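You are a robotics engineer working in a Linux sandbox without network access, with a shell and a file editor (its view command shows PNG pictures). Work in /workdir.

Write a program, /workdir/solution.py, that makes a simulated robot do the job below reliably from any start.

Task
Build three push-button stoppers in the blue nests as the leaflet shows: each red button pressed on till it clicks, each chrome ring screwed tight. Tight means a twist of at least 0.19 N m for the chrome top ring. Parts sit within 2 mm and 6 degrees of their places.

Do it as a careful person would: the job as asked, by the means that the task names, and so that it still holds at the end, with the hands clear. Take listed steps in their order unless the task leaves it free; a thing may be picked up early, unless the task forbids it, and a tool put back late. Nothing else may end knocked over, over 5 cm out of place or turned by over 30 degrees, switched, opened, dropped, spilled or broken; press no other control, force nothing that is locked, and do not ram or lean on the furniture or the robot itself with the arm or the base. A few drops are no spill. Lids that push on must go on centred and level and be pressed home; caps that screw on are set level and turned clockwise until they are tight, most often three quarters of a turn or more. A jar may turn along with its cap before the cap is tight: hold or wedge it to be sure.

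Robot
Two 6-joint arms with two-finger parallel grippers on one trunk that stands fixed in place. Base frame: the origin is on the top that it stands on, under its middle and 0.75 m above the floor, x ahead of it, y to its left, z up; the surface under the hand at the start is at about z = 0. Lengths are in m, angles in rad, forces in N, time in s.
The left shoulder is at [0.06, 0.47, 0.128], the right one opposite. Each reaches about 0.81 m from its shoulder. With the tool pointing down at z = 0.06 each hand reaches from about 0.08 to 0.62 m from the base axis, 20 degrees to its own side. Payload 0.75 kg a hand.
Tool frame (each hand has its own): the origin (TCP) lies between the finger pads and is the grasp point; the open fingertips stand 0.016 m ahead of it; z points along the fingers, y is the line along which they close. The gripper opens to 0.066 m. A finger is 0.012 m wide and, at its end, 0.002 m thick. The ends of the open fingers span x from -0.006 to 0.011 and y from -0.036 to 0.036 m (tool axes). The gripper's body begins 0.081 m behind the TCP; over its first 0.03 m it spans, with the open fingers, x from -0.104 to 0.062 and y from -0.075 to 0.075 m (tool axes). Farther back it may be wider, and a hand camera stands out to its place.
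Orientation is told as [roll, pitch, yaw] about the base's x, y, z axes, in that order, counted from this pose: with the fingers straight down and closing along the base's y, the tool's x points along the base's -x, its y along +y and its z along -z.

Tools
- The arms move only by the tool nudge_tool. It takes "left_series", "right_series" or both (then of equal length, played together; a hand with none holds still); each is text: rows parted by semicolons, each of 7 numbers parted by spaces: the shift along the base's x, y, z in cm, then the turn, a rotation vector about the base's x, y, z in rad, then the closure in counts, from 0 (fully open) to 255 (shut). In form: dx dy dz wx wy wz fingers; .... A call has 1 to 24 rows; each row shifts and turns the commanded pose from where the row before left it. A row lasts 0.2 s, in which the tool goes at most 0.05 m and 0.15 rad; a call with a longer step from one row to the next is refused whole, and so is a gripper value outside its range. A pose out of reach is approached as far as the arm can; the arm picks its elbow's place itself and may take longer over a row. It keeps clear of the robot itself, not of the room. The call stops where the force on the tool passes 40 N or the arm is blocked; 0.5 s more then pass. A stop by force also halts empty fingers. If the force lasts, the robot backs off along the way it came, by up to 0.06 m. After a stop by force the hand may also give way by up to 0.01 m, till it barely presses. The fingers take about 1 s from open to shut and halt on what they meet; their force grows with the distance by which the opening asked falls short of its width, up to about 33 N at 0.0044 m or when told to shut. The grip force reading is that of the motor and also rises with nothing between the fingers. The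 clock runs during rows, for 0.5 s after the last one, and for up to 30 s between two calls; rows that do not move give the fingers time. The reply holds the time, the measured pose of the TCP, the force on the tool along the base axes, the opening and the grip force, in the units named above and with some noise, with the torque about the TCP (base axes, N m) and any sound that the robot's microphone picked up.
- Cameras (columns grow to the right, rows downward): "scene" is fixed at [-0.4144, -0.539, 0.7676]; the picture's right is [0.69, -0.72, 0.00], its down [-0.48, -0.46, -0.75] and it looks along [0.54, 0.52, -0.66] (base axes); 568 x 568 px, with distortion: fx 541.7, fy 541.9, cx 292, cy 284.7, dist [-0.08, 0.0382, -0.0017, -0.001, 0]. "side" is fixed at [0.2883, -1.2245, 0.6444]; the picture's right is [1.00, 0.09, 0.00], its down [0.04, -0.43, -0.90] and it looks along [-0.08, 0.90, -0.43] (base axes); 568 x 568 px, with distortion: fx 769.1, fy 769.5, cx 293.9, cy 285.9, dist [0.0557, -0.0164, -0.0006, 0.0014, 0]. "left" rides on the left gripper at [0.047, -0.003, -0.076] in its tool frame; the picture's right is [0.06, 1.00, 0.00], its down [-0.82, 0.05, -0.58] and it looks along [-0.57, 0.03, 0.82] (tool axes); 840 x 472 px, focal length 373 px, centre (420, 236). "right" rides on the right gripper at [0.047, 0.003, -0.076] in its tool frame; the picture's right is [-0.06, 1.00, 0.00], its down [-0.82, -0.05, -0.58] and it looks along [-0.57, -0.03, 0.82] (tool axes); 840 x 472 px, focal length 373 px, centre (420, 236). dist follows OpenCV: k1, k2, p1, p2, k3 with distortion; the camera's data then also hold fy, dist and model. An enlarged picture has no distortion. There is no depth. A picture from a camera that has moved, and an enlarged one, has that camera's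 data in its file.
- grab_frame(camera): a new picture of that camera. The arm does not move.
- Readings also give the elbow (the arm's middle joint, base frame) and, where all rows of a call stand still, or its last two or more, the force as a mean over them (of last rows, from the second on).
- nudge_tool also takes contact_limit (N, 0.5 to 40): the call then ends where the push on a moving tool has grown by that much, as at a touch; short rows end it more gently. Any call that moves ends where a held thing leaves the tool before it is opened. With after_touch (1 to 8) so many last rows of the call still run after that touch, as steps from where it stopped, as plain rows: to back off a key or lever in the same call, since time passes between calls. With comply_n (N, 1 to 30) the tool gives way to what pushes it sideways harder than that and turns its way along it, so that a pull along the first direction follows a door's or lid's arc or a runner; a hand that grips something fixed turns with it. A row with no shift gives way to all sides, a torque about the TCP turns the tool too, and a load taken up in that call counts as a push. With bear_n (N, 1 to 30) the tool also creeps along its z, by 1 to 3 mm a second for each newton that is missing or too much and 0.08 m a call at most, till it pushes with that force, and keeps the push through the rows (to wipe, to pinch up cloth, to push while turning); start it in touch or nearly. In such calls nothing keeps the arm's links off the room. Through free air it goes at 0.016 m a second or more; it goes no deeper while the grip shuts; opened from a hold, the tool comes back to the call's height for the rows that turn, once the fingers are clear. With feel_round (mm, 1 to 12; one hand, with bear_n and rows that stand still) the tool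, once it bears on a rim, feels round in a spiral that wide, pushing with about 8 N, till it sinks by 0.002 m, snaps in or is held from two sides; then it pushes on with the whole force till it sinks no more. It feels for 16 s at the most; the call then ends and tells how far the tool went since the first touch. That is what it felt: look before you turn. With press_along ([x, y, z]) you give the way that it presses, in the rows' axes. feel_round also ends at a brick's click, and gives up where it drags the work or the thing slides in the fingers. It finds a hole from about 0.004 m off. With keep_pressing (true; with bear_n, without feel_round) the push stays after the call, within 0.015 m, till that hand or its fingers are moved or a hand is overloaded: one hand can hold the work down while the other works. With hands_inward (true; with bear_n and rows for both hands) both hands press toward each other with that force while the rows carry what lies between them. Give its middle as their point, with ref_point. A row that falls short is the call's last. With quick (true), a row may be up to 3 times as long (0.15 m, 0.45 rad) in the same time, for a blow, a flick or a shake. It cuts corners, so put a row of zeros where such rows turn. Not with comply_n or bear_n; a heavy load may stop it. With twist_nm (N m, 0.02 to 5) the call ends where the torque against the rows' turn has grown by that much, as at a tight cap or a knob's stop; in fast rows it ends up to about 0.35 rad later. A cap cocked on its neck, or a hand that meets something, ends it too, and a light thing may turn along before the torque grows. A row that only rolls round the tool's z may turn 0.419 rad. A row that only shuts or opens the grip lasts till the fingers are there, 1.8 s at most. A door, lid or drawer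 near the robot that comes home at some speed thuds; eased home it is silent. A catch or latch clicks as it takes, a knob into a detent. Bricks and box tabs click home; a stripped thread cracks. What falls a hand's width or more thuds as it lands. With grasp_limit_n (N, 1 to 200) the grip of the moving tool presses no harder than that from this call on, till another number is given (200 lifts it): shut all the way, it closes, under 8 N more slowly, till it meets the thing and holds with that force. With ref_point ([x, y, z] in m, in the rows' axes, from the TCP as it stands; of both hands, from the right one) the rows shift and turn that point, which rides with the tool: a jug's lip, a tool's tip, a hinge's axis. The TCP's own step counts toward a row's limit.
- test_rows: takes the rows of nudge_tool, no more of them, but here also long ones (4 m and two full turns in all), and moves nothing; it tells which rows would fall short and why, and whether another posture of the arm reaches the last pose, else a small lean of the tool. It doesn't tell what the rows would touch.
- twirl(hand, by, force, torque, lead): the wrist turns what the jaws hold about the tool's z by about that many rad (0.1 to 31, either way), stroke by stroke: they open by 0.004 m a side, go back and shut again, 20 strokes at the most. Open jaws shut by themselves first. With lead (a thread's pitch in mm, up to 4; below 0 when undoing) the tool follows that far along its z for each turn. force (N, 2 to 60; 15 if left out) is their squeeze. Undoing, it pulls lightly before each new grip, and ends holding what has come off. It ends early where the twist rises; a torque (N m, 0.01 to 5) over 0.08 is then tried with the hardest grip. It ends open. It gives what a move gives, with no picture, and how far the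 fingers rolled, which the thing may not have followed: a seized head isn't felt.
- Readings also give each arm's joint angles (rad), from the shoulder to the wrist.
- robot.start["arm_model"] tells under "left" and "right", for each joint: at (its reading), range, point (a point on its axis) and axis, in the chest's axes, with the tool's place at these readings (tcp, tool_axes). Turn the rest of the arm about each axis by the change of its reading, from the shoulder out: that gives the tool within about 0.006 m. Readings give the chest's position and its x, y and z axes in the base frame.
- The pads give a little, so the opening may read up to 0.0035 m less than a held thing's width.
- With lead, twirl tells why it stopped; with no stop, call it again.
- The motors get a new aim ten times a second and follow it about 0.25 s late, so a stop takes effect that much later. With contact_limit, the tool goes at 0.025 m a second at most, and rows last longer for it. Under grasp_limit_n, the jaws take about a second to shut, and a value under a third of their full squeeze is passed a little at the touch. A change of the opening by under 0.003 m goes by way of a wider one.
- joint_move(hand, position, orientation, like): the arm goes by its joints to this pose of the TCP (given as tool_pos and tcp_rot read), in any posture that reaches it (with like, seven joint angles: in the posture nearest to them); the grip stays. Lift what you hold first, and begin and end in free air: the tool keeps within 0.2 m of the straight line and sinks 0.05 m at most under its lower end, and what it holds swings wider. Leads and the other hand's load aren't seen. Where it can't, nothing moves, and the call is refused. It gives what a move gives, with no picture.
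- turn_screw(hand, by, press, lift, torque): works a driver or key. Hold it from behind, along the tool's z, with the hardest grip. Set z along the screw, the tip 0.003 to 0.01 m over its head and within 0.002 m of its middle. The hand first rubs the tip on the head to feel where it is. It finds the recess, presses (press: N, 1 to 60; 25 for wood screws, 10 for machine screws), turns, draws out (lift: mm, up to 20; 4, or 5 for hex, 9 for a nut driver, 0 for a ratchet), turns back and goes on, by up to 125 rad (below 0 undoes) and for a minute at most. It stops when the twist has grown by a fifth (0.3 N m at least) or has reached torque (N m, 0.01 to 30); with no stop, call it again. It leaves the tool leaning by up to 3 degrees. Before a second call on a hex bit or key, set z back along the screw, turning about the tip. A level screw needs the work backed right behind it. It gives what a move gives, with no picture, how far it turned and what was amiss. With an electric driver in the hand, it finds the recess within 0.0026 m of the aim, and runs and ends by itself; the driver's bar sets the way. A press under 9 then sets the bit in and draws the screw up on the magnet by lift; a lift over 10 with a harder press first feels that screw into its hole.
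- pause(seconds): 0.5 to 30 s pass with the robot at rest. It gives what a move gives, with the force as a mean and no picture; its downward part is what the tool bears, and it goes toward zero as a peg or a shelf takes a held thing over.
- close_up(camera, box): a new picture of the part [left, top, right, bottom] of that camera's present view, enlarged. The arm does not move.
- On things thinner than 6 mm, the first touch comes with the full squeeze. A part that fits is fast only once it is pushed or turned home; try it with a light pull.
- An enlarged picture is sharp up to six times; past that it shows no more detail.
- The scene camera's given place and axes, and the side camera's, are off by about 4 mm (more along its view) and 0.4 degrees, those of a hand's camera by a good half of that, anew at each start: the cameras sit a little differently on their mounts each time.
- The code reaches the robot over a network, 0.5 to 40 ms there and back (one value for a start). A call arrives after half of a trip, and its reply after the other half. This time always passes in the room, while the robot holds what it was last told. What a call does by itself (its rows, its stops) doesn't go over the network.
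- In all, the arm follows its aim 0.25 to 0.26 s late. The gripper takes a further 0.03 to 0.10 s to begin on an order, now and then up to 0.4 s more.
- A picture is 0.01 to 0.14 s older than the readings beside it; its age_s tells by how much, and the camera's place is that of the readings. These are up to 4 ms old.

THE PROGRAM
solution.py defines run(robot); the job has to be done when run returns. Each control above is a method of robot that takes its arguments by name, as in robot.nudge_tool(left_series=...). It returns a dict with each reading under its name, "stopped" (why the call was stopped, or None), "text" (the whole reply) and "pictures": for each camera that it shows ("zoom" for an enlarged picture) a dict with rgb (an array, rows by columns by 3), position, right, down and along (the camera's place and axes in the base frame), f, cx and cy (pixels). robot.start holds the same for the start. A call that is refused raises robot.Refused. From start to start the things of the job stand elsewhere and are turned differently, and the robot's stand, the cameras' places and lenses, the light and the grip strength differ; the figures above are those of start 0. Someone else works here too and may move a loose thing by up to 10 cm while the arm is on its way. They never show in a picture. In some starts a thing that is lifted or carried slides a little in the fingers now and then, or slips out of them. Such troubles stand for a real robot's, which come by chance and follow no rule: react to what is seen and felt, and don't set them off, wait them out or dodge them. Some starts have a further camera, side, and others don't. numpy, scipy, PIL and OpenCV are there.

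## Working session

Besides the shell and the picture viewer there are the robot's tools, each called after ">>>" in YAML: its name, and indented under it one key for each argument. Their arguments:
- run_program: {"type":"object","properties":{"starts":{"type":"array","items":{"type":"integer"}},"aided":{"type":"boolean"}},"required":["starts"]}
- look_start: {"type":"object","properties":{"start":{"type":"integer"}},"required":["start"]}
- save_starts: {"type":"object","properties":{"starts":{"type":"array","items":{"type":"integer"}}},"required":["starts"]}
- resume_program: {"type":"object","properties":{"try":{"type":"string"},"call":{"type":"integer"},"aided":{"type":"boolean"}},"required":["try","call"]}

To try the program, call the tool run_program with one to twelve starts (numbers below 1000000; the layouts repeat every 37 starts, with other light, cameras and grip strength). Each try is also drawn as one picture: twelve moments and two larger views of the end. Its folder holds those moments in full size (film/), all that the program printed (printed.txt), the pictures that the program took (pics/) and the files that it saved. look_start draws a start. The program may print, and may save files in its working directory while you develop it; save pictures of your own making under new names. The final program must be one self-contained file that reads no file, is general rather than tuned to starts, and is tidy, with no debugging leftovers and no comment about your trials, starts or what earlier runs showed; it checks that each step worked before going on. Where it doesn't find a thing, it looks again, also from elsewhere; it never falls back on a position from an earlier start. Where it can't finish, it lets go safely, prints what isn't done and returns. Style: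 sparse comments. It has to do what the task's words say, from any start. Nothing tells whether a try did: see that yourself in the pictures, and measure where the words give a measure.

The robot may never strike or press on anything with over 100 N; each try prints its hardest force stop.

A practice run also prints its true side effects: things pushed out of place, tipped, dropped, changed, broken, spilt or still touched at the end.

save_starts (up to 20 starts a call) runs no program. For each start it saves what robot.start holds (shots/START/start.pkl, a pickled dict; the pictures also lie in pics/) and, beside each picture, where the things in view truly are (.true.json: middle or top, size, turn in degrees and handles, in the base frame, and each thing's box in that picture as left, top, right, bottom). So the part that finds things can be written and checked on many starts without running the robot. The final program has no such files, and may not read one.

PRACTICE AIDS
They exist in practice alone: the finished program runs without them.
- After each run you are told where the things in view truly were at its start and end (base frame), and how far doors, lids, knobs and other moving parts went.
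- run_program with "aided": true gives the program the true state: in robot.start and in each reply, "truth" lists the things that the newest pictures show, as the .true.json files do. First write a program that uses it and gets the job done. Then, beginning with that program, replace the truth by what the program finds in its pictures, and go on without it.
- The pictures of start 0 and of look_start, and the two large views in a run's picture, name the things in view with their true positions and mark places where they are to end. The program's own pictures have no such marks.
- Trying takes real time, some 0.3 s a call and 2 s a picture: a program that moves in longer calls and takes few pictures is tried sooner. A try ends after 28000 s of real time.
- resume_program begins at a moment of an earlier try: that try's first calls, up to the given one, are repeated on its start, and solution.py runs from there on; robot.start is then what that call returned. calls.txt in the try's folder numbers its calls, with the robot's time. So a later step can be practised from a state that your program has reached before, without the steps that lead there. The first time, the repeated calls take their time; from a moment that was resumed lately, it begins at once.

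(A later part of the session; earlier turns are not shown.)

View /workdir/v/m.png

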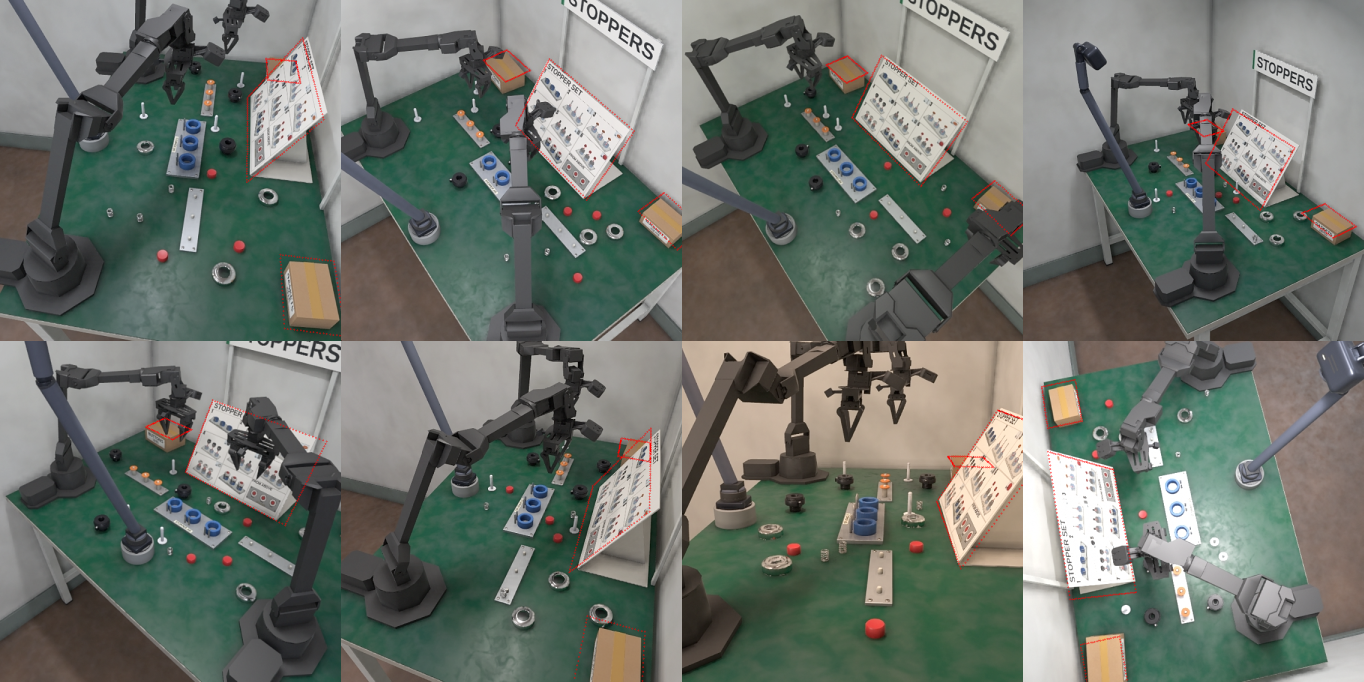

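```bash
cd /workdir; ls; ls src dev runs; wc -l src/*
```

```text
dev
pics
runs
shots
solution.py
src
start0
v
dev:
a1.py
a2.py
a3.py
a4.py
b1.py
base0.py
build.sh
c1.py
c2.py
cam0.py
d1.py
d2.py
d3.py
d4.py
d5.py
dim.py
e1.py
err1.py
err2.py
f1.py
f2.py
f3.py
fing.py
geo1.py
h1.py
h2.py
h3.py
ih.py
j1.py
jig0.py
jigfit.pkl
k0.py
kin.py
lg.py
m2_old.py
mont.py
obs.py
off.py
p1.py
p2.py
p3.py
pl.py
s1.py
st.py
tq.py
tq2.py
tq3.py
up.py

runs:
002_start0
003_start0
004_start0
005_start0
005_start1
005_start4
006_start2
007_start37
007_start38
008_start37
008_start39
009_start37
010_start37
011_start39
012_start0
012_start12
012_start18
012_start38
012_start41
012_start51
013_start0
013_start1
013_start2
013_start51
014_start3
014_start4
014_start5

src:
dev_log.py
m1_geom.py
m2_arm.py
m3_view.py
m4_jig.py
m5_parts.py
m6_station.py
m7_plan.py
t_asm.py
t_data.py
t_pos.py
t_step.py
   28 src/dev_log.py
  109 src/m1_geom.py
  128 src/m2_arm.py
  164 src/m3_view.py
  106 src/m4_jig.py
  156 src/m5_parts.py
  252 src/m6_station.py
  160 src/m7_plan.py
  142 src/t_asm.py
   20 src/t_data.py
   26 src/t_pos.py
   21 src/t_step.py
 1312 total
```

```bash
cd /workdir; cat src/m1_geom.py src/m2_arm.py
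```

```text
"""Builds three push-button stoppers in the blue nests, in the order of the leaflet."""
from dataclasses import dataclass, field

import cv2
import numpy as np
from scipy.optimize import least_squares
from scipy.spatial.transform import Rotation

MM = 1e-3


class Failed(Exception):
    pass


# ---------------------------------------------------------------- geometry

def shift(x=0., y=0., z=0.):
    pose = np.eye(4)
    pose[:3, 3] = x, y, z
    return pose


def turn(x=0., y=0., z=0.):
    pose = np.eye(4)
    pose[:3, :3] = cv2.Rodrigues(np.array([x, y, z], float))[0]
    return pose


def inverse(pose):
    return np.linalg.inv(pose)


def carry(pose, points):
    return np.asarray(points, float) @ pose[:3, :3].T + pose[:3, 3]


def step_between(a, b):
    """Shift and rotation vector, in base axes, that take pose a to pose b."""
    return np.r_[b[:3, 3] - a[:3, 3], Rotation.from_matrix(b[:3, :3] @ a[:3, :3].T).as_rotvec()]


def stepped(pose, step):
    out = pose.copy()
    out[:3, :3] = turn(*step[3:])[:3, :3] @ pose[:3, :3]
    out[:3, 3] += step[:3]
    return out


def raised(pose, height):
    return shift(z=height) @ pose


def tool_pose(position, yaw=0., lean=0.):
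    """Fingers down; a positive lean points them away from the camera's side."""
    return shift(*position) @ turn(z=yaw) @ turn(y=np.pi - lean)


def heading(vector):
    return np.arctan2(vector[1], vector[0])


def wrapped(angle):
    return (angle + np.pi) % (2 * np.pi) - np.pi


def distance(a, b):
    return np.hypot(a[0] - b[0], a[1] - b[1])


def ramp(x, low, high):
    return np.clip((x - low) / (high - low), 0, 1)


# ---------------------------------------------------------------- kinematics

SHOULDER = {'left': np.array([.06, .47, .128]), 'right': np.array([.06, -.47, .128])}
JOINT_SIGN = {'left': np.array([-1, 1, 1, -1, 1, -1]), 'right': np.ones(6)}
LINKS = np.array([[0, 0, 0], [.05955, 0, .3], [0, 0, .2], [0, 0, .1], [0, 0, .1048], [0, 0, .095]])
JOINT_AXIS = (2, 1, 1, 2, 1, 2)
JOINT_LOW = np.array([-2.9, -1.7, .5, -2.9, -1.7, -2.93])
JOINT_HIGH = np.array([2.9, 1.15, 2.95, 2.9, 2.1, 2.93])


def forward(hand, q, jacobian=False):
    pose, columns = shift(*SHOULDER[hand]), []
    for angle, axis, link in zip(q, JOINT_AXIS, LINKS):
        columns.append(np.r_[pose[:3, 3], pose[:3, axis]])
        pose = pose @ turn(*np.eye(3)[axis] * angle) @ shift(*link)
    if not jacobian:
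        return pose
    points, axes = np.hsplit(np.array(columns), 2)
    return pose, np.r_[np.cross(axes, pose[:3, 3] - points).T, axes.T]


def joints_for(hand, pose):
    """Elbow-up solution, or None if the wrist is out of reach."""
    upper, fore = np.linalg.norm(LINKS[1]), LINKS[2, 2] + LINKS[3, 2]
    crook = np.arctan2(LINKS[1, 0], LINKS[1, 2])
    x, y, z = carry(pose, -LINKS[4] - LINKS[5]) - SHOULDER[hand]
    cosine = (x * x + y * y + z * z - upper ** 2 - fore ** 2) / (2 * upper * fore)
    if abs(cosine) > 1:
        return None
    bend = np.arccos(cosine)
    waist = np.arctan2(y, x)
    shoulder = np.arctan2(np.hypot(x, y), z) - np.arctan2(fore * np.sin(bend), upper + fore * cosine) - crook
    wrist = (turn(z=waist) @ turn(y=shoulder + bend + crook)).T @ pose
    return np.array([waist, shoulder, bend + crook, np.arctan2(wrist[1, 2], wrist[0, 2]),
                     np.arccos(np.clip(wrist[2, 2], -1, 1)), np.arctan2(wrist[2, 1], -wrist[2, 0])])


# ---------------------------------------------------------------- arms

FULL_OPENING = .066
FELT = np.array([0, 1, 1, 0, 1, 0], bool)


def joint_lag(q, slack):
    """How far the command leads each joint; slack runs from -1 to 1 across the band in which friction holds it."""
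    droop = np.interp(q[1], [-.45, 0, .2, .6], [-.010, -.014, -.022, -.029])
    friction = np.array([.0025, np.clip(.015 + .011 * q[1], .010, .023), .0075, .003, .0045, .003])
    return np.array([0, droop, -.004, 0, 0, 0]) + slack * friction


class Arm:
    def __init__(self, robot, name):
        self.robot, self.name = robot, name
        self.offset, self.base = np.zeros(6), np.zeros(3)
        self.slack = np.zeros(6)
        self.closure = 0
        self.read(robot.start)
        picture = robot.start['pictures'][name]
        self.mount = self.stated_mount = inverse(forward(name, self.q)) @ camera_pose(picture)
        grey = np.median(np.r_[picture['rgb'][260:300, 20:120], picture['rgb'][262:290, 720:820]], axis=(0, 1)) + 1
        self.white_balance = grey.mean() / grey

    def read(self, reply):
        """Blends the tool and joint readings, which are rounded independently."""
        value = lambda key: np.array(reply[f'{self.name}_{key}'])
        q = value('joint angles')[[0, 1, 3, 4, 5, 6]] * JOINT_SIGN[self.name]
        told = shift(*value('tool_pos'))
        told[:3, :3] = Rotation.from_euler('xyz', value('tcp_rot')).as_matrix() @ np.diag([-1, 1, -1])
        pose, jacobian = forward(self.name, q, True)
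        weight = np.array([7, 7, 7, 1, 1, 1])
        self.q = q + np.linalg.lstsq(np.r_[jacobian * weight[:, None], np.eye(6)],
                                     np.r_[step_between(pose, told) * weight, np.zeros(6)], rcond=None)[0]
        self.width, self.reply = float(value('grip_width')), reply
        force = np.array(reply.get(f'{self.name}_mean force', value('contact_force')))
        torques = -jacobian.T @ np.r_[force, value('ft_torque') + np.cross(force, .2 * pose[:3, 2])]
        self.effort = (torques + [0, .57, .1, 0, 0, 0]) / [.16, 1.63 + 1.21 * q[1], 1.5, .06, .29, .02]
        return reply

    def pose_at(self, q):
        return shift(*self.base) @ forward(self.name, q + self.offset)

    @property
    def pose(self):
        return self.pose_at(self.q)

    def solve(self, pose):
        q = joints_for(self.name, shift(*-self.base) @ pose)
        if q is None or (q - self.offset < JOINT_LOW).any() or (q - self.offset > JOINT_HIGH).any():
            return None
        return q - self.offset

    def text(self, steps):
        return ';'.join(' '.join(f'{v:.5f}' for v in np.r_[step[:3] * 100, step[3:]]) + f' {self.closure}'
                        for step in steps)

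    def send(self, steps, **options):
        before = self.q
        for first in range(0, len(steps), 24):
            series = {f'{self.name}_series': self.text(steps[first:first + 24])}
            reply = self.read(self.robot.nudge_tool(**series, **options))
            if reply['stopped']:
                break
        sliding = ((self.q - before) * np.sign(self.effort) > .0015) & (abs(self.effort) > .55)
        self.slack = np.where(FELT, np.clip(self.effort * np.where(sliding, 2, 1.1), -1, 1), self.slack)
        return reply

    def command(self, q, slack):
        return forward(self.name, q + joint_lag(q, slack))

    def follow(self, path, rest=2, **options):
        """Plays a path of joint angles, leading each joint by its droop and friction."""
        here, aims = self.q, [self.command(self.q, self.slack)]
        for q in path:
            slack = np.where(abs(q - here) > .001, np.sign(q - here), self.slack)
            if len(aims) == 1 and abs(slack - self.slack)[1:3].max() > .4:
                aims.append(self.command(here, slack))
            aims.append(self.command(q, slack))
            here, self.slack = q, slack
        steps = []
        for a, b in zip(aims, aims[1:]):
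            step = step_between(a, b)
            count = int(max(np.linalg.norm(step[:3]) / .048, np.linalg.norm(step[3:]) / .145)) + 1
            steps += [step / count] * count
        return self.send(steps + [np.zeros(6)] * rest, **options)

    def line(self, start, goal, stride):
        step = step_between(start, goal)
        count = int(max(np.linalg.norm(step[:3]) / stride, np.linalg.norm(step[3:]) / .12)) + 1
        path = [self.solve(stepped(start, step * (k + 1) / count)) for k in range(count)]
        if any(q is None for q in path):
            raise Failed(f'the {self.name} arm cannot reach that far')
        return path

    def move(self, goal, stride=.02, rest=2, **options):
        return self.follow(self.line(self.pose, goal, stride), rest, **options)

    def steer(self, goal, point, **options):
        """One short, exact step that takes a point riding with the tool to where the goal pose puts it.

        Turning rows and reversing joints are less exact, so small errors of either sort are left alone."""
        before, pose = self.q, self.pose
        if np.linalg.norm(step_between(pose, goal)[3:]) < .014:
            goal = shift(*(carry(goal, point) - carry(pose, point)) * [.9, .9, 1]) @ pose
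        target = self.line(pose, goal, 1)[-1]
        slack = np.where(abs(target - before) > np.array([1.2, 5, 6, 4, 8, 4]) * 1e-3, np.sign(target - before), self.slack)
        step = step_between(self.command(before, self.slack), self.command(target, slack))
        if np.linalg.norm(step[:3]) > .045 or np.linalg.norm(step[3:]) > .1:
            return self.move(goal, **options)
        if np.linalg.norm(step[3:]) < .011:
            step[3:] = 0
        reply = self.send([step, np.zeros(6), np.zeros(6)], **options)
        crept = np.clip(slack + (target - self.q) / (joint_lag(target, 1) - joint_lag(target, 0)), -1, 1)
        self.slack = np.where(FELT, self.slack, np.where(abs(self.q - before) > .001, np.sign(self.q - before), crept))
        return reply

    def open(self, width=FULL_OPENING):
        self.closure = int(np.clip(255 * (1 - width / FULL_OPENING), 0, 255))
        return self.send([np.zeros(6)])

    def look(self):
        picture = self.robot.grab_frame(camera=self.name)['pictures'][self.name]
        q = joints_for(self.name, camera_pose(picture) @ inverse(self.stated_mount))
        return View(self, picture, self.q if q is None else q, self.width)
```

```bash
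cd /workdir; cat src/m3_view.py src/m4_jig.py
```

```text
# ---------------------------------------------------------------- pictures

FINGERTIPS = np.array([[-1, 0, 16], [8.5, 0, 16]]) * MM
PAD = np.array([.002, 0, .012])


def camera_pose(picture):
    u, _, v = np.linalg.svd(np.array([picture['right'], picture['down'], picture['along']], float).T)
    pose = shift(*picture['position'])
    pose[:3, :3] = u @ v
    return pose


def sample(image, uv):
    uv = np.clip(uv - .5, -9, 9999).astype(np.float32)
    return cv2.remap(image, uv[..., 0], uv[..., 1], cv2.INTER_LINEAR)


class View:
    """A hand camera's picture; its pose follows the arm's present calibration."""

    def __init__(self, arm, picture, q, opening):
        self.arm, self.q, self.opening = arm, q, opening
        self.focal, self.centre = picture['f'], np.array([picture['cx'], picture['cy']])
        self.image = cv2.GaussianBlur((picture['rgb'] * arm.white_balance).astype(np.float32), (0, 0), .6)
        self.colours = colour_maps(self.image)
        self.update()

    def update(self):
        self.tool = self.arm.pose_at(self.q)
        self.pose = self.tool @ self.arm.mount
        self.eye = self.pose[:3, 3]
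        self.clear = np.ones(self.image.shape[:2], np.float32)
        for side in (-1, 1):
            self.blank(self.clear, carry(self.tool, finger_corners(side, self.opening)), 3)

    def pixels(self, local):
        return local[..., :2] / np.maximum(local[..., 2:], .004) * self.focal + self.centre

    def project(self, points):
        return self.pixels((points - self.eye) @ self.pose[:3, :3])

    def blank(self, mask, points, margin=1):
        polygon = cv2.convexHull(self.project(points).astype(np.int32))
        cv2.fillConvexPoly(mask, polygon, 0)
        cv2.polylines(mask, [polygon], True, 0, 2 * margin)


def colour_maps(image):
    """Soft masks of the colours that matter; black and steel are told apart against the mat's brightness."""
    r, g, b = np.log(cv2.GaussianBlur(image, (0, 0), .7) + 8).transpose(2, 0, 1)
    maps = {'blue': ramp(b - r, .45, .8) * ramp(b - g, .1, .3),
            'mat': ramp(g - r, .1, .24) * ramp(g - b, -.06, .04),
            'red': ramp(r - g, .3, .6) * ramp(b - g, -.4, -.2),
            'orange': ramp(r - b, .6, 1) * ramp(g - b, .25, .45) * ramp(r - g, .15, .35)}
    green = maps['mat'] > .9
    level = np.percentile(g[green], 30) if green.sum() > 2000 else np.log(75)
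    sharp = np.log(image[..., 1] + 8)
    texture = cv2.blur(np.hypot(cv2.Sobel(sharp, -1, 1, 0), cv2.Sobel(sharp, -1, 0, 1)) / 8, (3, 3))
    maps['grey'] = np.clip(1 - sum(maps.values()), 0, 1)
    maps['steel'] = maps['grey'] * ramp(g - level, .15, .45)
    maps['black'] = maps['grey'] - maps['steel']
    maps['wire'] = maps['grey'] * ramp(texture, .02, .045) * ramp(cv2.dilate(g, np.ones((3, 3))) - level, -.1, .2)
    return maps


def finger_corners(side, opening):
    corners = np.array([[8.5, 0, 16], [-1, 0, 16], [8.5, 2, 16], [-18, 0, -60], [31, 0, -60], [31, 32, -60],
                        [-18, 32, -60]]) * MM
    return (corners + [0, opening / 2, 0]) * [1, side, 1]


# ---------------------------------------------------------------- fitting outlines to pictures

ROUND = np.linspace(0, 2 * np.pi, 48, endpoint=False)


def lathe(*profile, x=0, y=0):
    """Points of a round, convex piece from (radius, height) pairs in mm."""
    return np.vstack([np.c_[x + r * np.cos(ROUND), y + r * np.sin(ROUND), np.full(len(ROUND), z)]
                      for r, z in profile]) * MM


def block(xs, ys, zs):
    return np.array([[x, y, z] for x in xs for y in ys for z in zs]) * MM


def silhouette(view, pose, piece, spacing=3):
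    """Evenly spaced points of a convex piece's outline, with outward normals in the picture."""
    uv = view.project(carry(pose, piece))
    order = cv2.convexHull(uv.astype(np.float32), returnPoints=False).ravel()
    order = np.r_[order, order[0]]
    sides = np.diff(uv[order], axis=0)
    lengths = np.linalg.norm(sides, axis=1) + 1e-9
    ends = np.cumsum(lengths)
    count = int(np.clip(ends[-1] / spacing, 16, 160))
    along = (np.arange(count) + .5) * ends[-1] / count
    k = np.searchsorted(ends, along)
    back = ((ends[k] - along) / lengths[k])[:, None]
    return piece[order[k]] * back + piece[order[k + 1]] * (1 - back), sides[k, ::-1] * [1, -1] / lengths[k, None]


def covered(view, pose, points, piece):
    """How many pixels deep the points lie inside a piece's outline."""
    polygon = cv2.convexHull(view.project(carry(pose, piece)).astype(np.float32))
    return np.array([cv2.pointPolygonTest(polygon, (u, v), True) for u, v in view.project(carry(pose, points)).tolist()])


def find_edges(view, uv, normals, inner, outer, reach):
    """Offsets along the normals to the strongest edge between the two colours."""
    offsets = np.arange(-reach - 4, reach + 4.1, .5)
    line = uv[:, None] + normals[:, None] * offsets[:, None]
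    colour, inner, outer = (sample(image, line) for image in (view.image, inner, outer))
    count, rows = len(offsets) - 16, np.arange(len(uv))
    contrast = np.linalg.norm(colour[:, 9:-7] - colour[:, 7:-9], axis=2)
    gate = (inner[:, 2:2 + count] + inner[:, 4:4 + count]) * (outer[:, 12:12 + count] + outer[:, 14:14 + count]) / 4
    k = np.clip((np.sqrt(contrast) * gate).argmax(1), 1, count - 2)
    for _ in range(2):
        k = np.clip(k + np.argmax([contrast[rows, k + d] for d in (-1, 0, 1)], axis=0) - 1, 1, count - 2)
    before, peak, after = (contrast[rows, k + d] for d in (-1, 0, 1))
    fraction = np.clip(.5 * (before - after) / np.minimum(before - 2 * peak + after, -1e-6), -1, 1)
    return offsets[8 + k] + .5 * fraction, (gate[rows, k] > .4) & (peak > 2.5)


@dataclass
class Fit:
    pose: np.ndarray
    edges: int
    support: float
    information: np.ndarray


def fit_outline(view, outline, guess, spread, reaches, start=None, clear=None):
    """Moves a model until its outline lies on the picture's edges.

    The outline yields (points, normals, inner colour, outer colour). The spread is the doubt in the guess: six
    deviations along the base axes, or a matrix whose columns are the ways it may be wrong."""
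    spread = np.asarray(spread, float)
    prior = np.linalg.inv(np.diag(spread ** 2) if spread.ndim == 1 else spread @ spread.T)
    pose, clear = guess if start is None else start, view.clear if clear is None else clear
    for reach in reaches:
        found, expected = [np.zeros((0, 7))], 0
        for points, normals, inner, outer in outline(view, pose):
            if len(points):
                uv = view.project(carry(pose, points))
                offset, good = find_edges(view, uv, normals, inner, outer, reach)
                visible = sample(clear, uv[None])[0] > .9
                found.append(np.c_[points, normals, uv + normals * offset[:, None]][good & visible])
                expected += visible.sum()
        points, normals, edges = np.hsplit(np.vstack(found), [3, 5])
        for _ in range(4):
            world = carry(pose, points)
            local = (world - view.eye) @ view.pose[:3, :3]
            miss = ((edges - view.pixels(local)) * normals).sum(1)
            slope = np.c_[normals, -(normals * local[:, :2]).sum(1) / local[:, 2]] * view.focal / local[:, 2:]
            slope = slope @ view.pose[:3, :3].T
            jacobian = np.c_[slope, np.cross(world - pose[:3, 3], slope)]
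            weighted = jacobian.T / (1 + (miss / max(.2 * reach, .5)) ** 2) / max(.3 * reach, 1) ** 2
            information = weighted @ jacobian
            pose = stepped(pose, np.linalg.solve(information + prior, weighted @ miss - prior @ step_between(guess, pose)))
    close = int((abs(miss) < 1.2).sum())
    return Fit(pose, close, close / max(expected, 1), information)


# ---------------------------------------------------------------- the jig, and calibration on it

NEST_PITCH = 85
NEST_TOP = .032


def jig_outline(view, pose):
    blue, mat, steel = (view.colours[name] for name in ('blue', 'mat', 'steel'))
    for y in (-NEST_PITCH, 0, NEST_PITCH):
        yield *silhouette(view, pose, lathe((26, 8), (26, 31), (25, 32), y=y)), blue, steel + mat
        floor, mouth = lathe((17, 8), y=y), lathe((17, 30), y=y)
        for near, far in ((floor, mouth), (mouth, floor)):
            points, normals = silhouette(view, pose, near)
            shown = covered(view, pose, points, far) > 2
            yield points[shown], -normals[shown], blue, view.colours['grey']
    points, normals = silhouette(view, pose, block((-58, 42), (-135, 135), (0, 7.5)), 6)
    top = points[:, 2] > .007
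    yield points[top], normals[top], steel, mat


def fingertip_outline(view, pose):
    for side in (-1, 1):
        corners = (np.array([[8.3, 0, 16], [-1, 0, 16], [-6.5, 0, -8.3]]) * MM + [0, view.opening / 2, 0]) * [1, side, 1]
        for a, b in zip(corners, corners[1:]):
            along = np.diff(view.project(carry(pose, [a, b])), axis=0)[0]
            normal = along[::-1] * [-side, side] / np.linalg.norm(along)
            points = np.linspace(a, b, 16)[1:-1]
            yield points, np.tile(normal, (len(points), 1)), view.colours['black'], 1 - view.colours['black']


def find_jig(view):
    """Best place for three blue rings in a row."""
    cell, height = .003, NEST_TOP - .006
    xs, ys = np.meshgrid(np.arange(0, .6, cell), np.arange(-.4, .4, cell), indexing='ij')
    top = sample(view.colours['blue'], view.project(np.dstack([xs, ys, np.full_like(xs, height)])))
    u, v = np.mgrid[-45:46, -45:46] * cell
    best = 0, None
    for yaw in np.radians(np.arange(-60, 61, 4)):
        for pitch in np.array([.9, 1, 1.1]) * NEST_PITCH * MM:
            radius = np.min([np.hypot(u + k * pitch * np.sin(yaw), v - k * pitch * np.cos(yaw)) for k in (-1, 0, 1)], 0)
            rings = (radius < .029) & (radius > .012)
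            score = cv2.filter2D(top, -1, (rings - 1. * ((radius > .036) & (radius < .046))) / rings.sum())
            if score.max() > best[0]:
                best = score.max(), shift(xs.flat[score.argmax()], ys.flat[score.argmax()]) @ turn(z=yaw)
    return best[1] if best[0] > .35 else None


def align_jig(view, guess):
    """Swings the expected jig about the camera until its nests cover the blue in the picture."""
    template = np.zeros_like(view.clear)
    for y in (-NEST_PITCH, 0, NEST_PITCH):
        nest = np.ones_like(template)
        view.blank(nest, carry(guess, lathe((26, 8), (26, 32), y=y)))
        template += 1 - nest
    template = (template - cv2.blur(template, (41, 41))) * view.clear
    score = cv2.matchTemplate(cv2.copyMakeBorder(view.colours['blue'], 50, 50, 50, 50, 0), template, cv2.TM_CCORR)
    down, right = np.array(np.unravel_index(score.argmax(), score.shape)) - 50
    return view.pose @ turn(-down / view.focal, right / view.focal) @ inverse(view.pose) @ guess


class Calibration:
    """Joint offsets and camera mounts of both arms, and the jig's place, from views of the jig."""
    ARM_SPREAD = np.array([12, 12, 12, 50, 50, 50, 3, 3, 3, 6, 6, 6, 3, 3, 2]) * 1e-3
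    LOOSENESS = np.diag(np.array([.4, .4, .4, 1.5, 1.5, 1.5]) ** 2) * 1e-6

    def __init__(self, arms, jig):
        self.arms, self.jig = arms, jig
        self.values = np.r_[np.zeros(15 * len(arms)), jig[:2, 3], heading(jig[:, 0])]
        self.spread = np.r_[np.tile(self.ARM_SPREAD, len(arms)), .2, .2, .3]
        self.expected = self.values.copy()
        self.sightings, self.fingertips = [], {arm: [] for arm in arms}

    def add(self, view, guess):
        fit = fit_outline(view, jig_outline, guess, [.03] * 3 + [.12] * 3, (16, 12, 8, 5, 3, 2, 2))
        if fit.edges < 90 or fit.support < .45:
            return False
        axes = np.kron(np.eye(2), fit.pose[:3, :3])
        doubt = np.linalg.inv(axes.T @ fit.information @ axes + np.eye(6) * 100) * 4 + self.LOOSENESS
        self.sightings.append((view.arm, view.q, inverse(view.pose) @ fit.pose, np.linalg.inv(np.linalg.cholesky(doubt))))
        tips = fit_outline(view, fingertip_outline, view.tool, [.004] * 3 + [1e-5] * 3, (26, 14, 8, 4, 2, 2), clear=np.ones_like(view.clear))
        if tips.support > .65:
            self.fingertips[view.arm].append((inverse(view.pose) @ tips.pose)[:3, 3])
        self.solve()
        view.update()
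        return True

    def residuals(self, values):
        x, y, yaw = values[-3:]
        jig, out = shift(x, y) @ turn(z=yaw), []
        own = dict(zip(self.arms, values[:-3].reshape(-1, 15)))
        for arm, q, seen, weight in self.sightings:
            camera = shift(*own[arm][12:]) @ forward(arm.name, q + own[arm][:6]) @ stepped(arm.stated_mount, own[arm][6:12])
            out.append(weight @ step_between(np.eye(4), inverse(jig) @ camera @ seen))
        for arm, seen in self.fingertips.items():
            if seen:
                out.append(carry(stepped(arm.stated_mount, own[arm][6:12]), np.median(seen, axis=0)) / .0004)
        return np.concatenate(out + [(values - self.expected) / self.spread])

    def solve(self):
        self.values = least_squares(self.residuals, self.values, x_scale=self.spread, loss='soft_l1', f_scale=2).x
        x, y, yaw = self.values[-3:]
        self.jig = shift(x, y) @ turn(z=yaw)
        for arm, own in zip(self.arms, self.values[:-3].reshape(-1, 15)):
            arm.offset, arm.mount, arm.base = own[:6], stepped(arm.stated_mount, own[6:12]), own[12:]
```

```bash
cd /workdir; cat src/m5_parts.py
```

```text
# ---------------------------------------------------------------- parts

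UPRIGHT = np.eye(4)


@dataclass(eq=False)
class Kind:
    """A part's frame has its origin in the middle of its foot, z along its axis, x toward the body's lug.

    Heights are those of the foot, over the table: where it meets the stack (entry) and where it belongs (seat).
    The fingertips stay above the rim."""
    name: str
    radius: float
    height: float
    colour: str
    pieces: list
    width: float
    grip: float
    entry: float
    seat: float
    rim: float
    hole: np.ndarray = None
    rests: list = field(default_factory=lambda: [UPRIGHT])

    def outline(self, view, pose, any_ground=False):
        inner = view.colours[self.colour]
        outer = np.ones_like(inner) if any_ground else 1 - inner
        for piece in self.pieces:
            points, normals = silhouette(view, pose, piece)
            for other in self.pieces:
                if other is not piece and len(points):
                    bare = covered(view, pose, points, other) < -.5
                    points, normals = points[bare], normals[bare]
            yield points, normals, inner, outer
        if self.hole is not None:
            points, normals = silhouette(view, pose, self.hole)
            yield points, -normals, inner, outer


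VALVE = Kind('valve', .015, .062, 'steel', [lathe((15, 2.8), (15, 4)), lathe((5, 4), (5, 60), (3, 62))],
             width=.01, grip=.042, entry=.032, seat=.01, rim=.032)
GASKET = Kind('gasket', .0145, .004, 'orange', [lathe((14.5, 0), (14.5, 3.2))],
              width=.029, grip=.001, entry=.072, seat=.014, rim=.032, rests=[shift(z=.034), UPRIGHT])
BODY = Kind('body', .027, .042, 'grey', [lathe((26.9, 23.5), (26.9, 32), (24, 40.7)), lathe((16.2, 0), (16.2, 20))],
            width=.054, grip=.029, entry=.072, seat=.018, rim=.032)
SPRING = Kind('spring', .008, .022, 'wire', [lathe((7.8, 1.7), (7.8, 19.5))],
              width=.016, grip=.015, entry=.072, seat=.04, rim=.06)
BUTTON = Kind('button', .014, .016, 'red', [lathe((14, 1), (14, 12.5), (12.2, 16))],
              width=.028, grip=.009, entry=.072, seat=.062, rim=.06)
RING = Kind('ring', .0285, .019, 'steel', [lathe((27, 15), (22, 19))],
            width=.057, grip=.008, entry=.066, seat=.056, rim=.048, hole=lathe((14.9, 17.5)))
KINDS = VALVE, GASKET, BODY, SPRING, BUTTON, RING


@dataclass(eq=False)
class Part:
    kind: Kind
    pose: np.ndarray
    quality: float = 0
    tried: list = field(default_factory=list)

    @property
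    def middle(self):
        return carry(self.pose, [0, 0, self.kind.height / 2])

    @property
    def top(self):
        return carry(self.pose, np.vstack(self.kind.pieces))[:, 2].max()


def likely_places(view, kind, rest, cells):
    """Scores places on the table by the colours just inside and outside the outline a part would have there."""
    inner = view.colours[kind.colour]
    corners = carry(rest, np.vstack(kind.pieces)[::3])
    widest = carry(rest, kind.pieces[0]).mean(0)
    window = int(kind.radius * 1.6 * view.focal / view.eye[2]) + 3
    uv = view.project(cells + widest).astype(int)
    shown = (uv >= 0).all(1) & (uv < inner.shape[::-1]).all(1) & (np.linalg.norm(cells - view.eye, axis=1) < .52)
    cells, uv = cells[shown], uv[shown]
    cells = cells[cv2.blur(inner * view.clear, (window, window))[uv[:, 1], uv[:, 0]] > .2][:30000]
    if not len(cells):
        return []
    ways = np.c_[np.cos(ROUND[::3]), np.sin(ROUND[::3]), np.zeros(16)]
    slant = (cells - view.eye)[:, :2] / (view.eye[2] - widest[2])
    sectors, sector = np.unique(np.round(slant * 8), axis=0, return_inverse=True)
    reach = ways @ corners.T + (sectors / 8 @ ways[:, :2].T)[..., None] * corners[:, 2]
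    rim = cells[:, None] + corners[reach.argmax(2)][sector.ravel()]
    inside, outside = view.project(rim - ways * .002), view.project(rim + ways * .0035)
    seen = sample(view.clear, inside) * sample(view.clear, outside)
    score = (sample(inner, inside) * (1 - sample(inner, outside)) * seen).sum(1) / np.maximum(seen.sum(1), 13)
    places = []
    while score.max() > .42 and len(places) < 8:
        best = cells[score.argmax()]
        places.append((score.max(), shift(*best) @ rest))
        score[np.linalg.norm(cells - best, axis=1) < kind.radius * 1.5] = 0
    return places


def share(view, pose, points, colour):
    """Mean of a colour over those points of a part that the fingers do not hide."""
    uv = view.project(carry(pose, points))[None]
    seen = sample(view.clear, uv)
    return (sample(view.colours[colour], uv) * seen).sum() / max(seen.sum(), 1)


def looks_right(view, kind, pose):
    if kind is BODY:
        return share(view, pose, lathe((6, 42), (14, 42), (20, 42), (26, 32)), 'black') > .45
    if kind is RING:
        return share(view, pose, lathe((20, 19), (24, 18)), 'steel') > .45 > share(view, pose, lathe((5, 17), (10, 17)), 'steel')
    if kind is VALVE:
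        points = lathe((2, 20), (2, 35), (2, 50), (10, 4))
        return share(view, pose, points, 'grey') > .75 and share(view, pose, points, 'steel') > .4
    return True


def locate(view, kind, guess):
    """Fits a part that rests on the table near the guess."""
    spread = [.004, .004, .0005, 1e-5, 1e-5, 1e-5 if abs(guess[2, 2]) > .99 else .15]
    scale = view.focal / np.linalg.norm(guess[:3, 3] - view.eye)
    return fit_outline(view, kind.outline, guess, spread, (round(.003 * scale) + 1, 3, 2))


def turned_to_lug(view, pose):
    """The body's pose with x toward the white mark on its lug, or None if the mark is not seen."""
    angles = np.radians(np.arange(360))
    ways = np.c_[np.cos(angles), np.sin(angles), np.zeros(360)]
    uv = view.project(carry(pose, np.array([ways * radius + [0, 0, .0332] for radius in (.029, .030, .031)])))
    grey = (sample(view.colours['grey'], uv) * sample(view.clear, uv)).min(0)
    light = np.log(sample(view.image, uv)[..., 0].mean(0) + 8)
    flanks = np.maximum(*(np.minimum.reduce([np.roll(light, side * k) for k in (5, 6, 7)]) for side in (-1, 1)))
    score = (light - flanks) * grey
    k = score.argmax()
    if score[k] < .45:
        return None
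    near = np.arange(-6, 7)
    weight = np.maximum(light[(k + near) % 360] - (light[k] + flanks[k]) / 2, 0)
    return pose @ turn(z=np.radians(k + near @ weight / weight.sum()))


def locate_held(view, kind, held, doubt, any_ground=False):
    """Fits a part between the fingers, which may have slid along the pads or swung between them."""
    guess, axes, spread = view.tool @ held, view.tool[:3, :3], np.zeros((6, 6))
    spread[:3, :3] = axes * [doubt, .0006, doubt]
    spread[3:, 3:] = axes * [.004, 15 * doubt, .004]
    spread[:3, 3:] = np.cross(spread[3:, 3:].T, guess[:3, 3] - carry(view.tool, PAD)).T
    reaches = (24, 14, 8, 4, 2, 2) if doubt > .002 else (5, 3, 2)
    return fit_outline(view, lambda *at: kind.outline(*at, any_ground), guess, spread, reaches)


def stem_outline(view, pose):
    points, normals = silhouette(view, pose, lathe((5, 30), (5, 70), (3, 72)), 2)
    upper = points[:, 2] > .031
    yield points[upper], normals[upper], view.colours['grey'], np.ones_like(view.clear)
```

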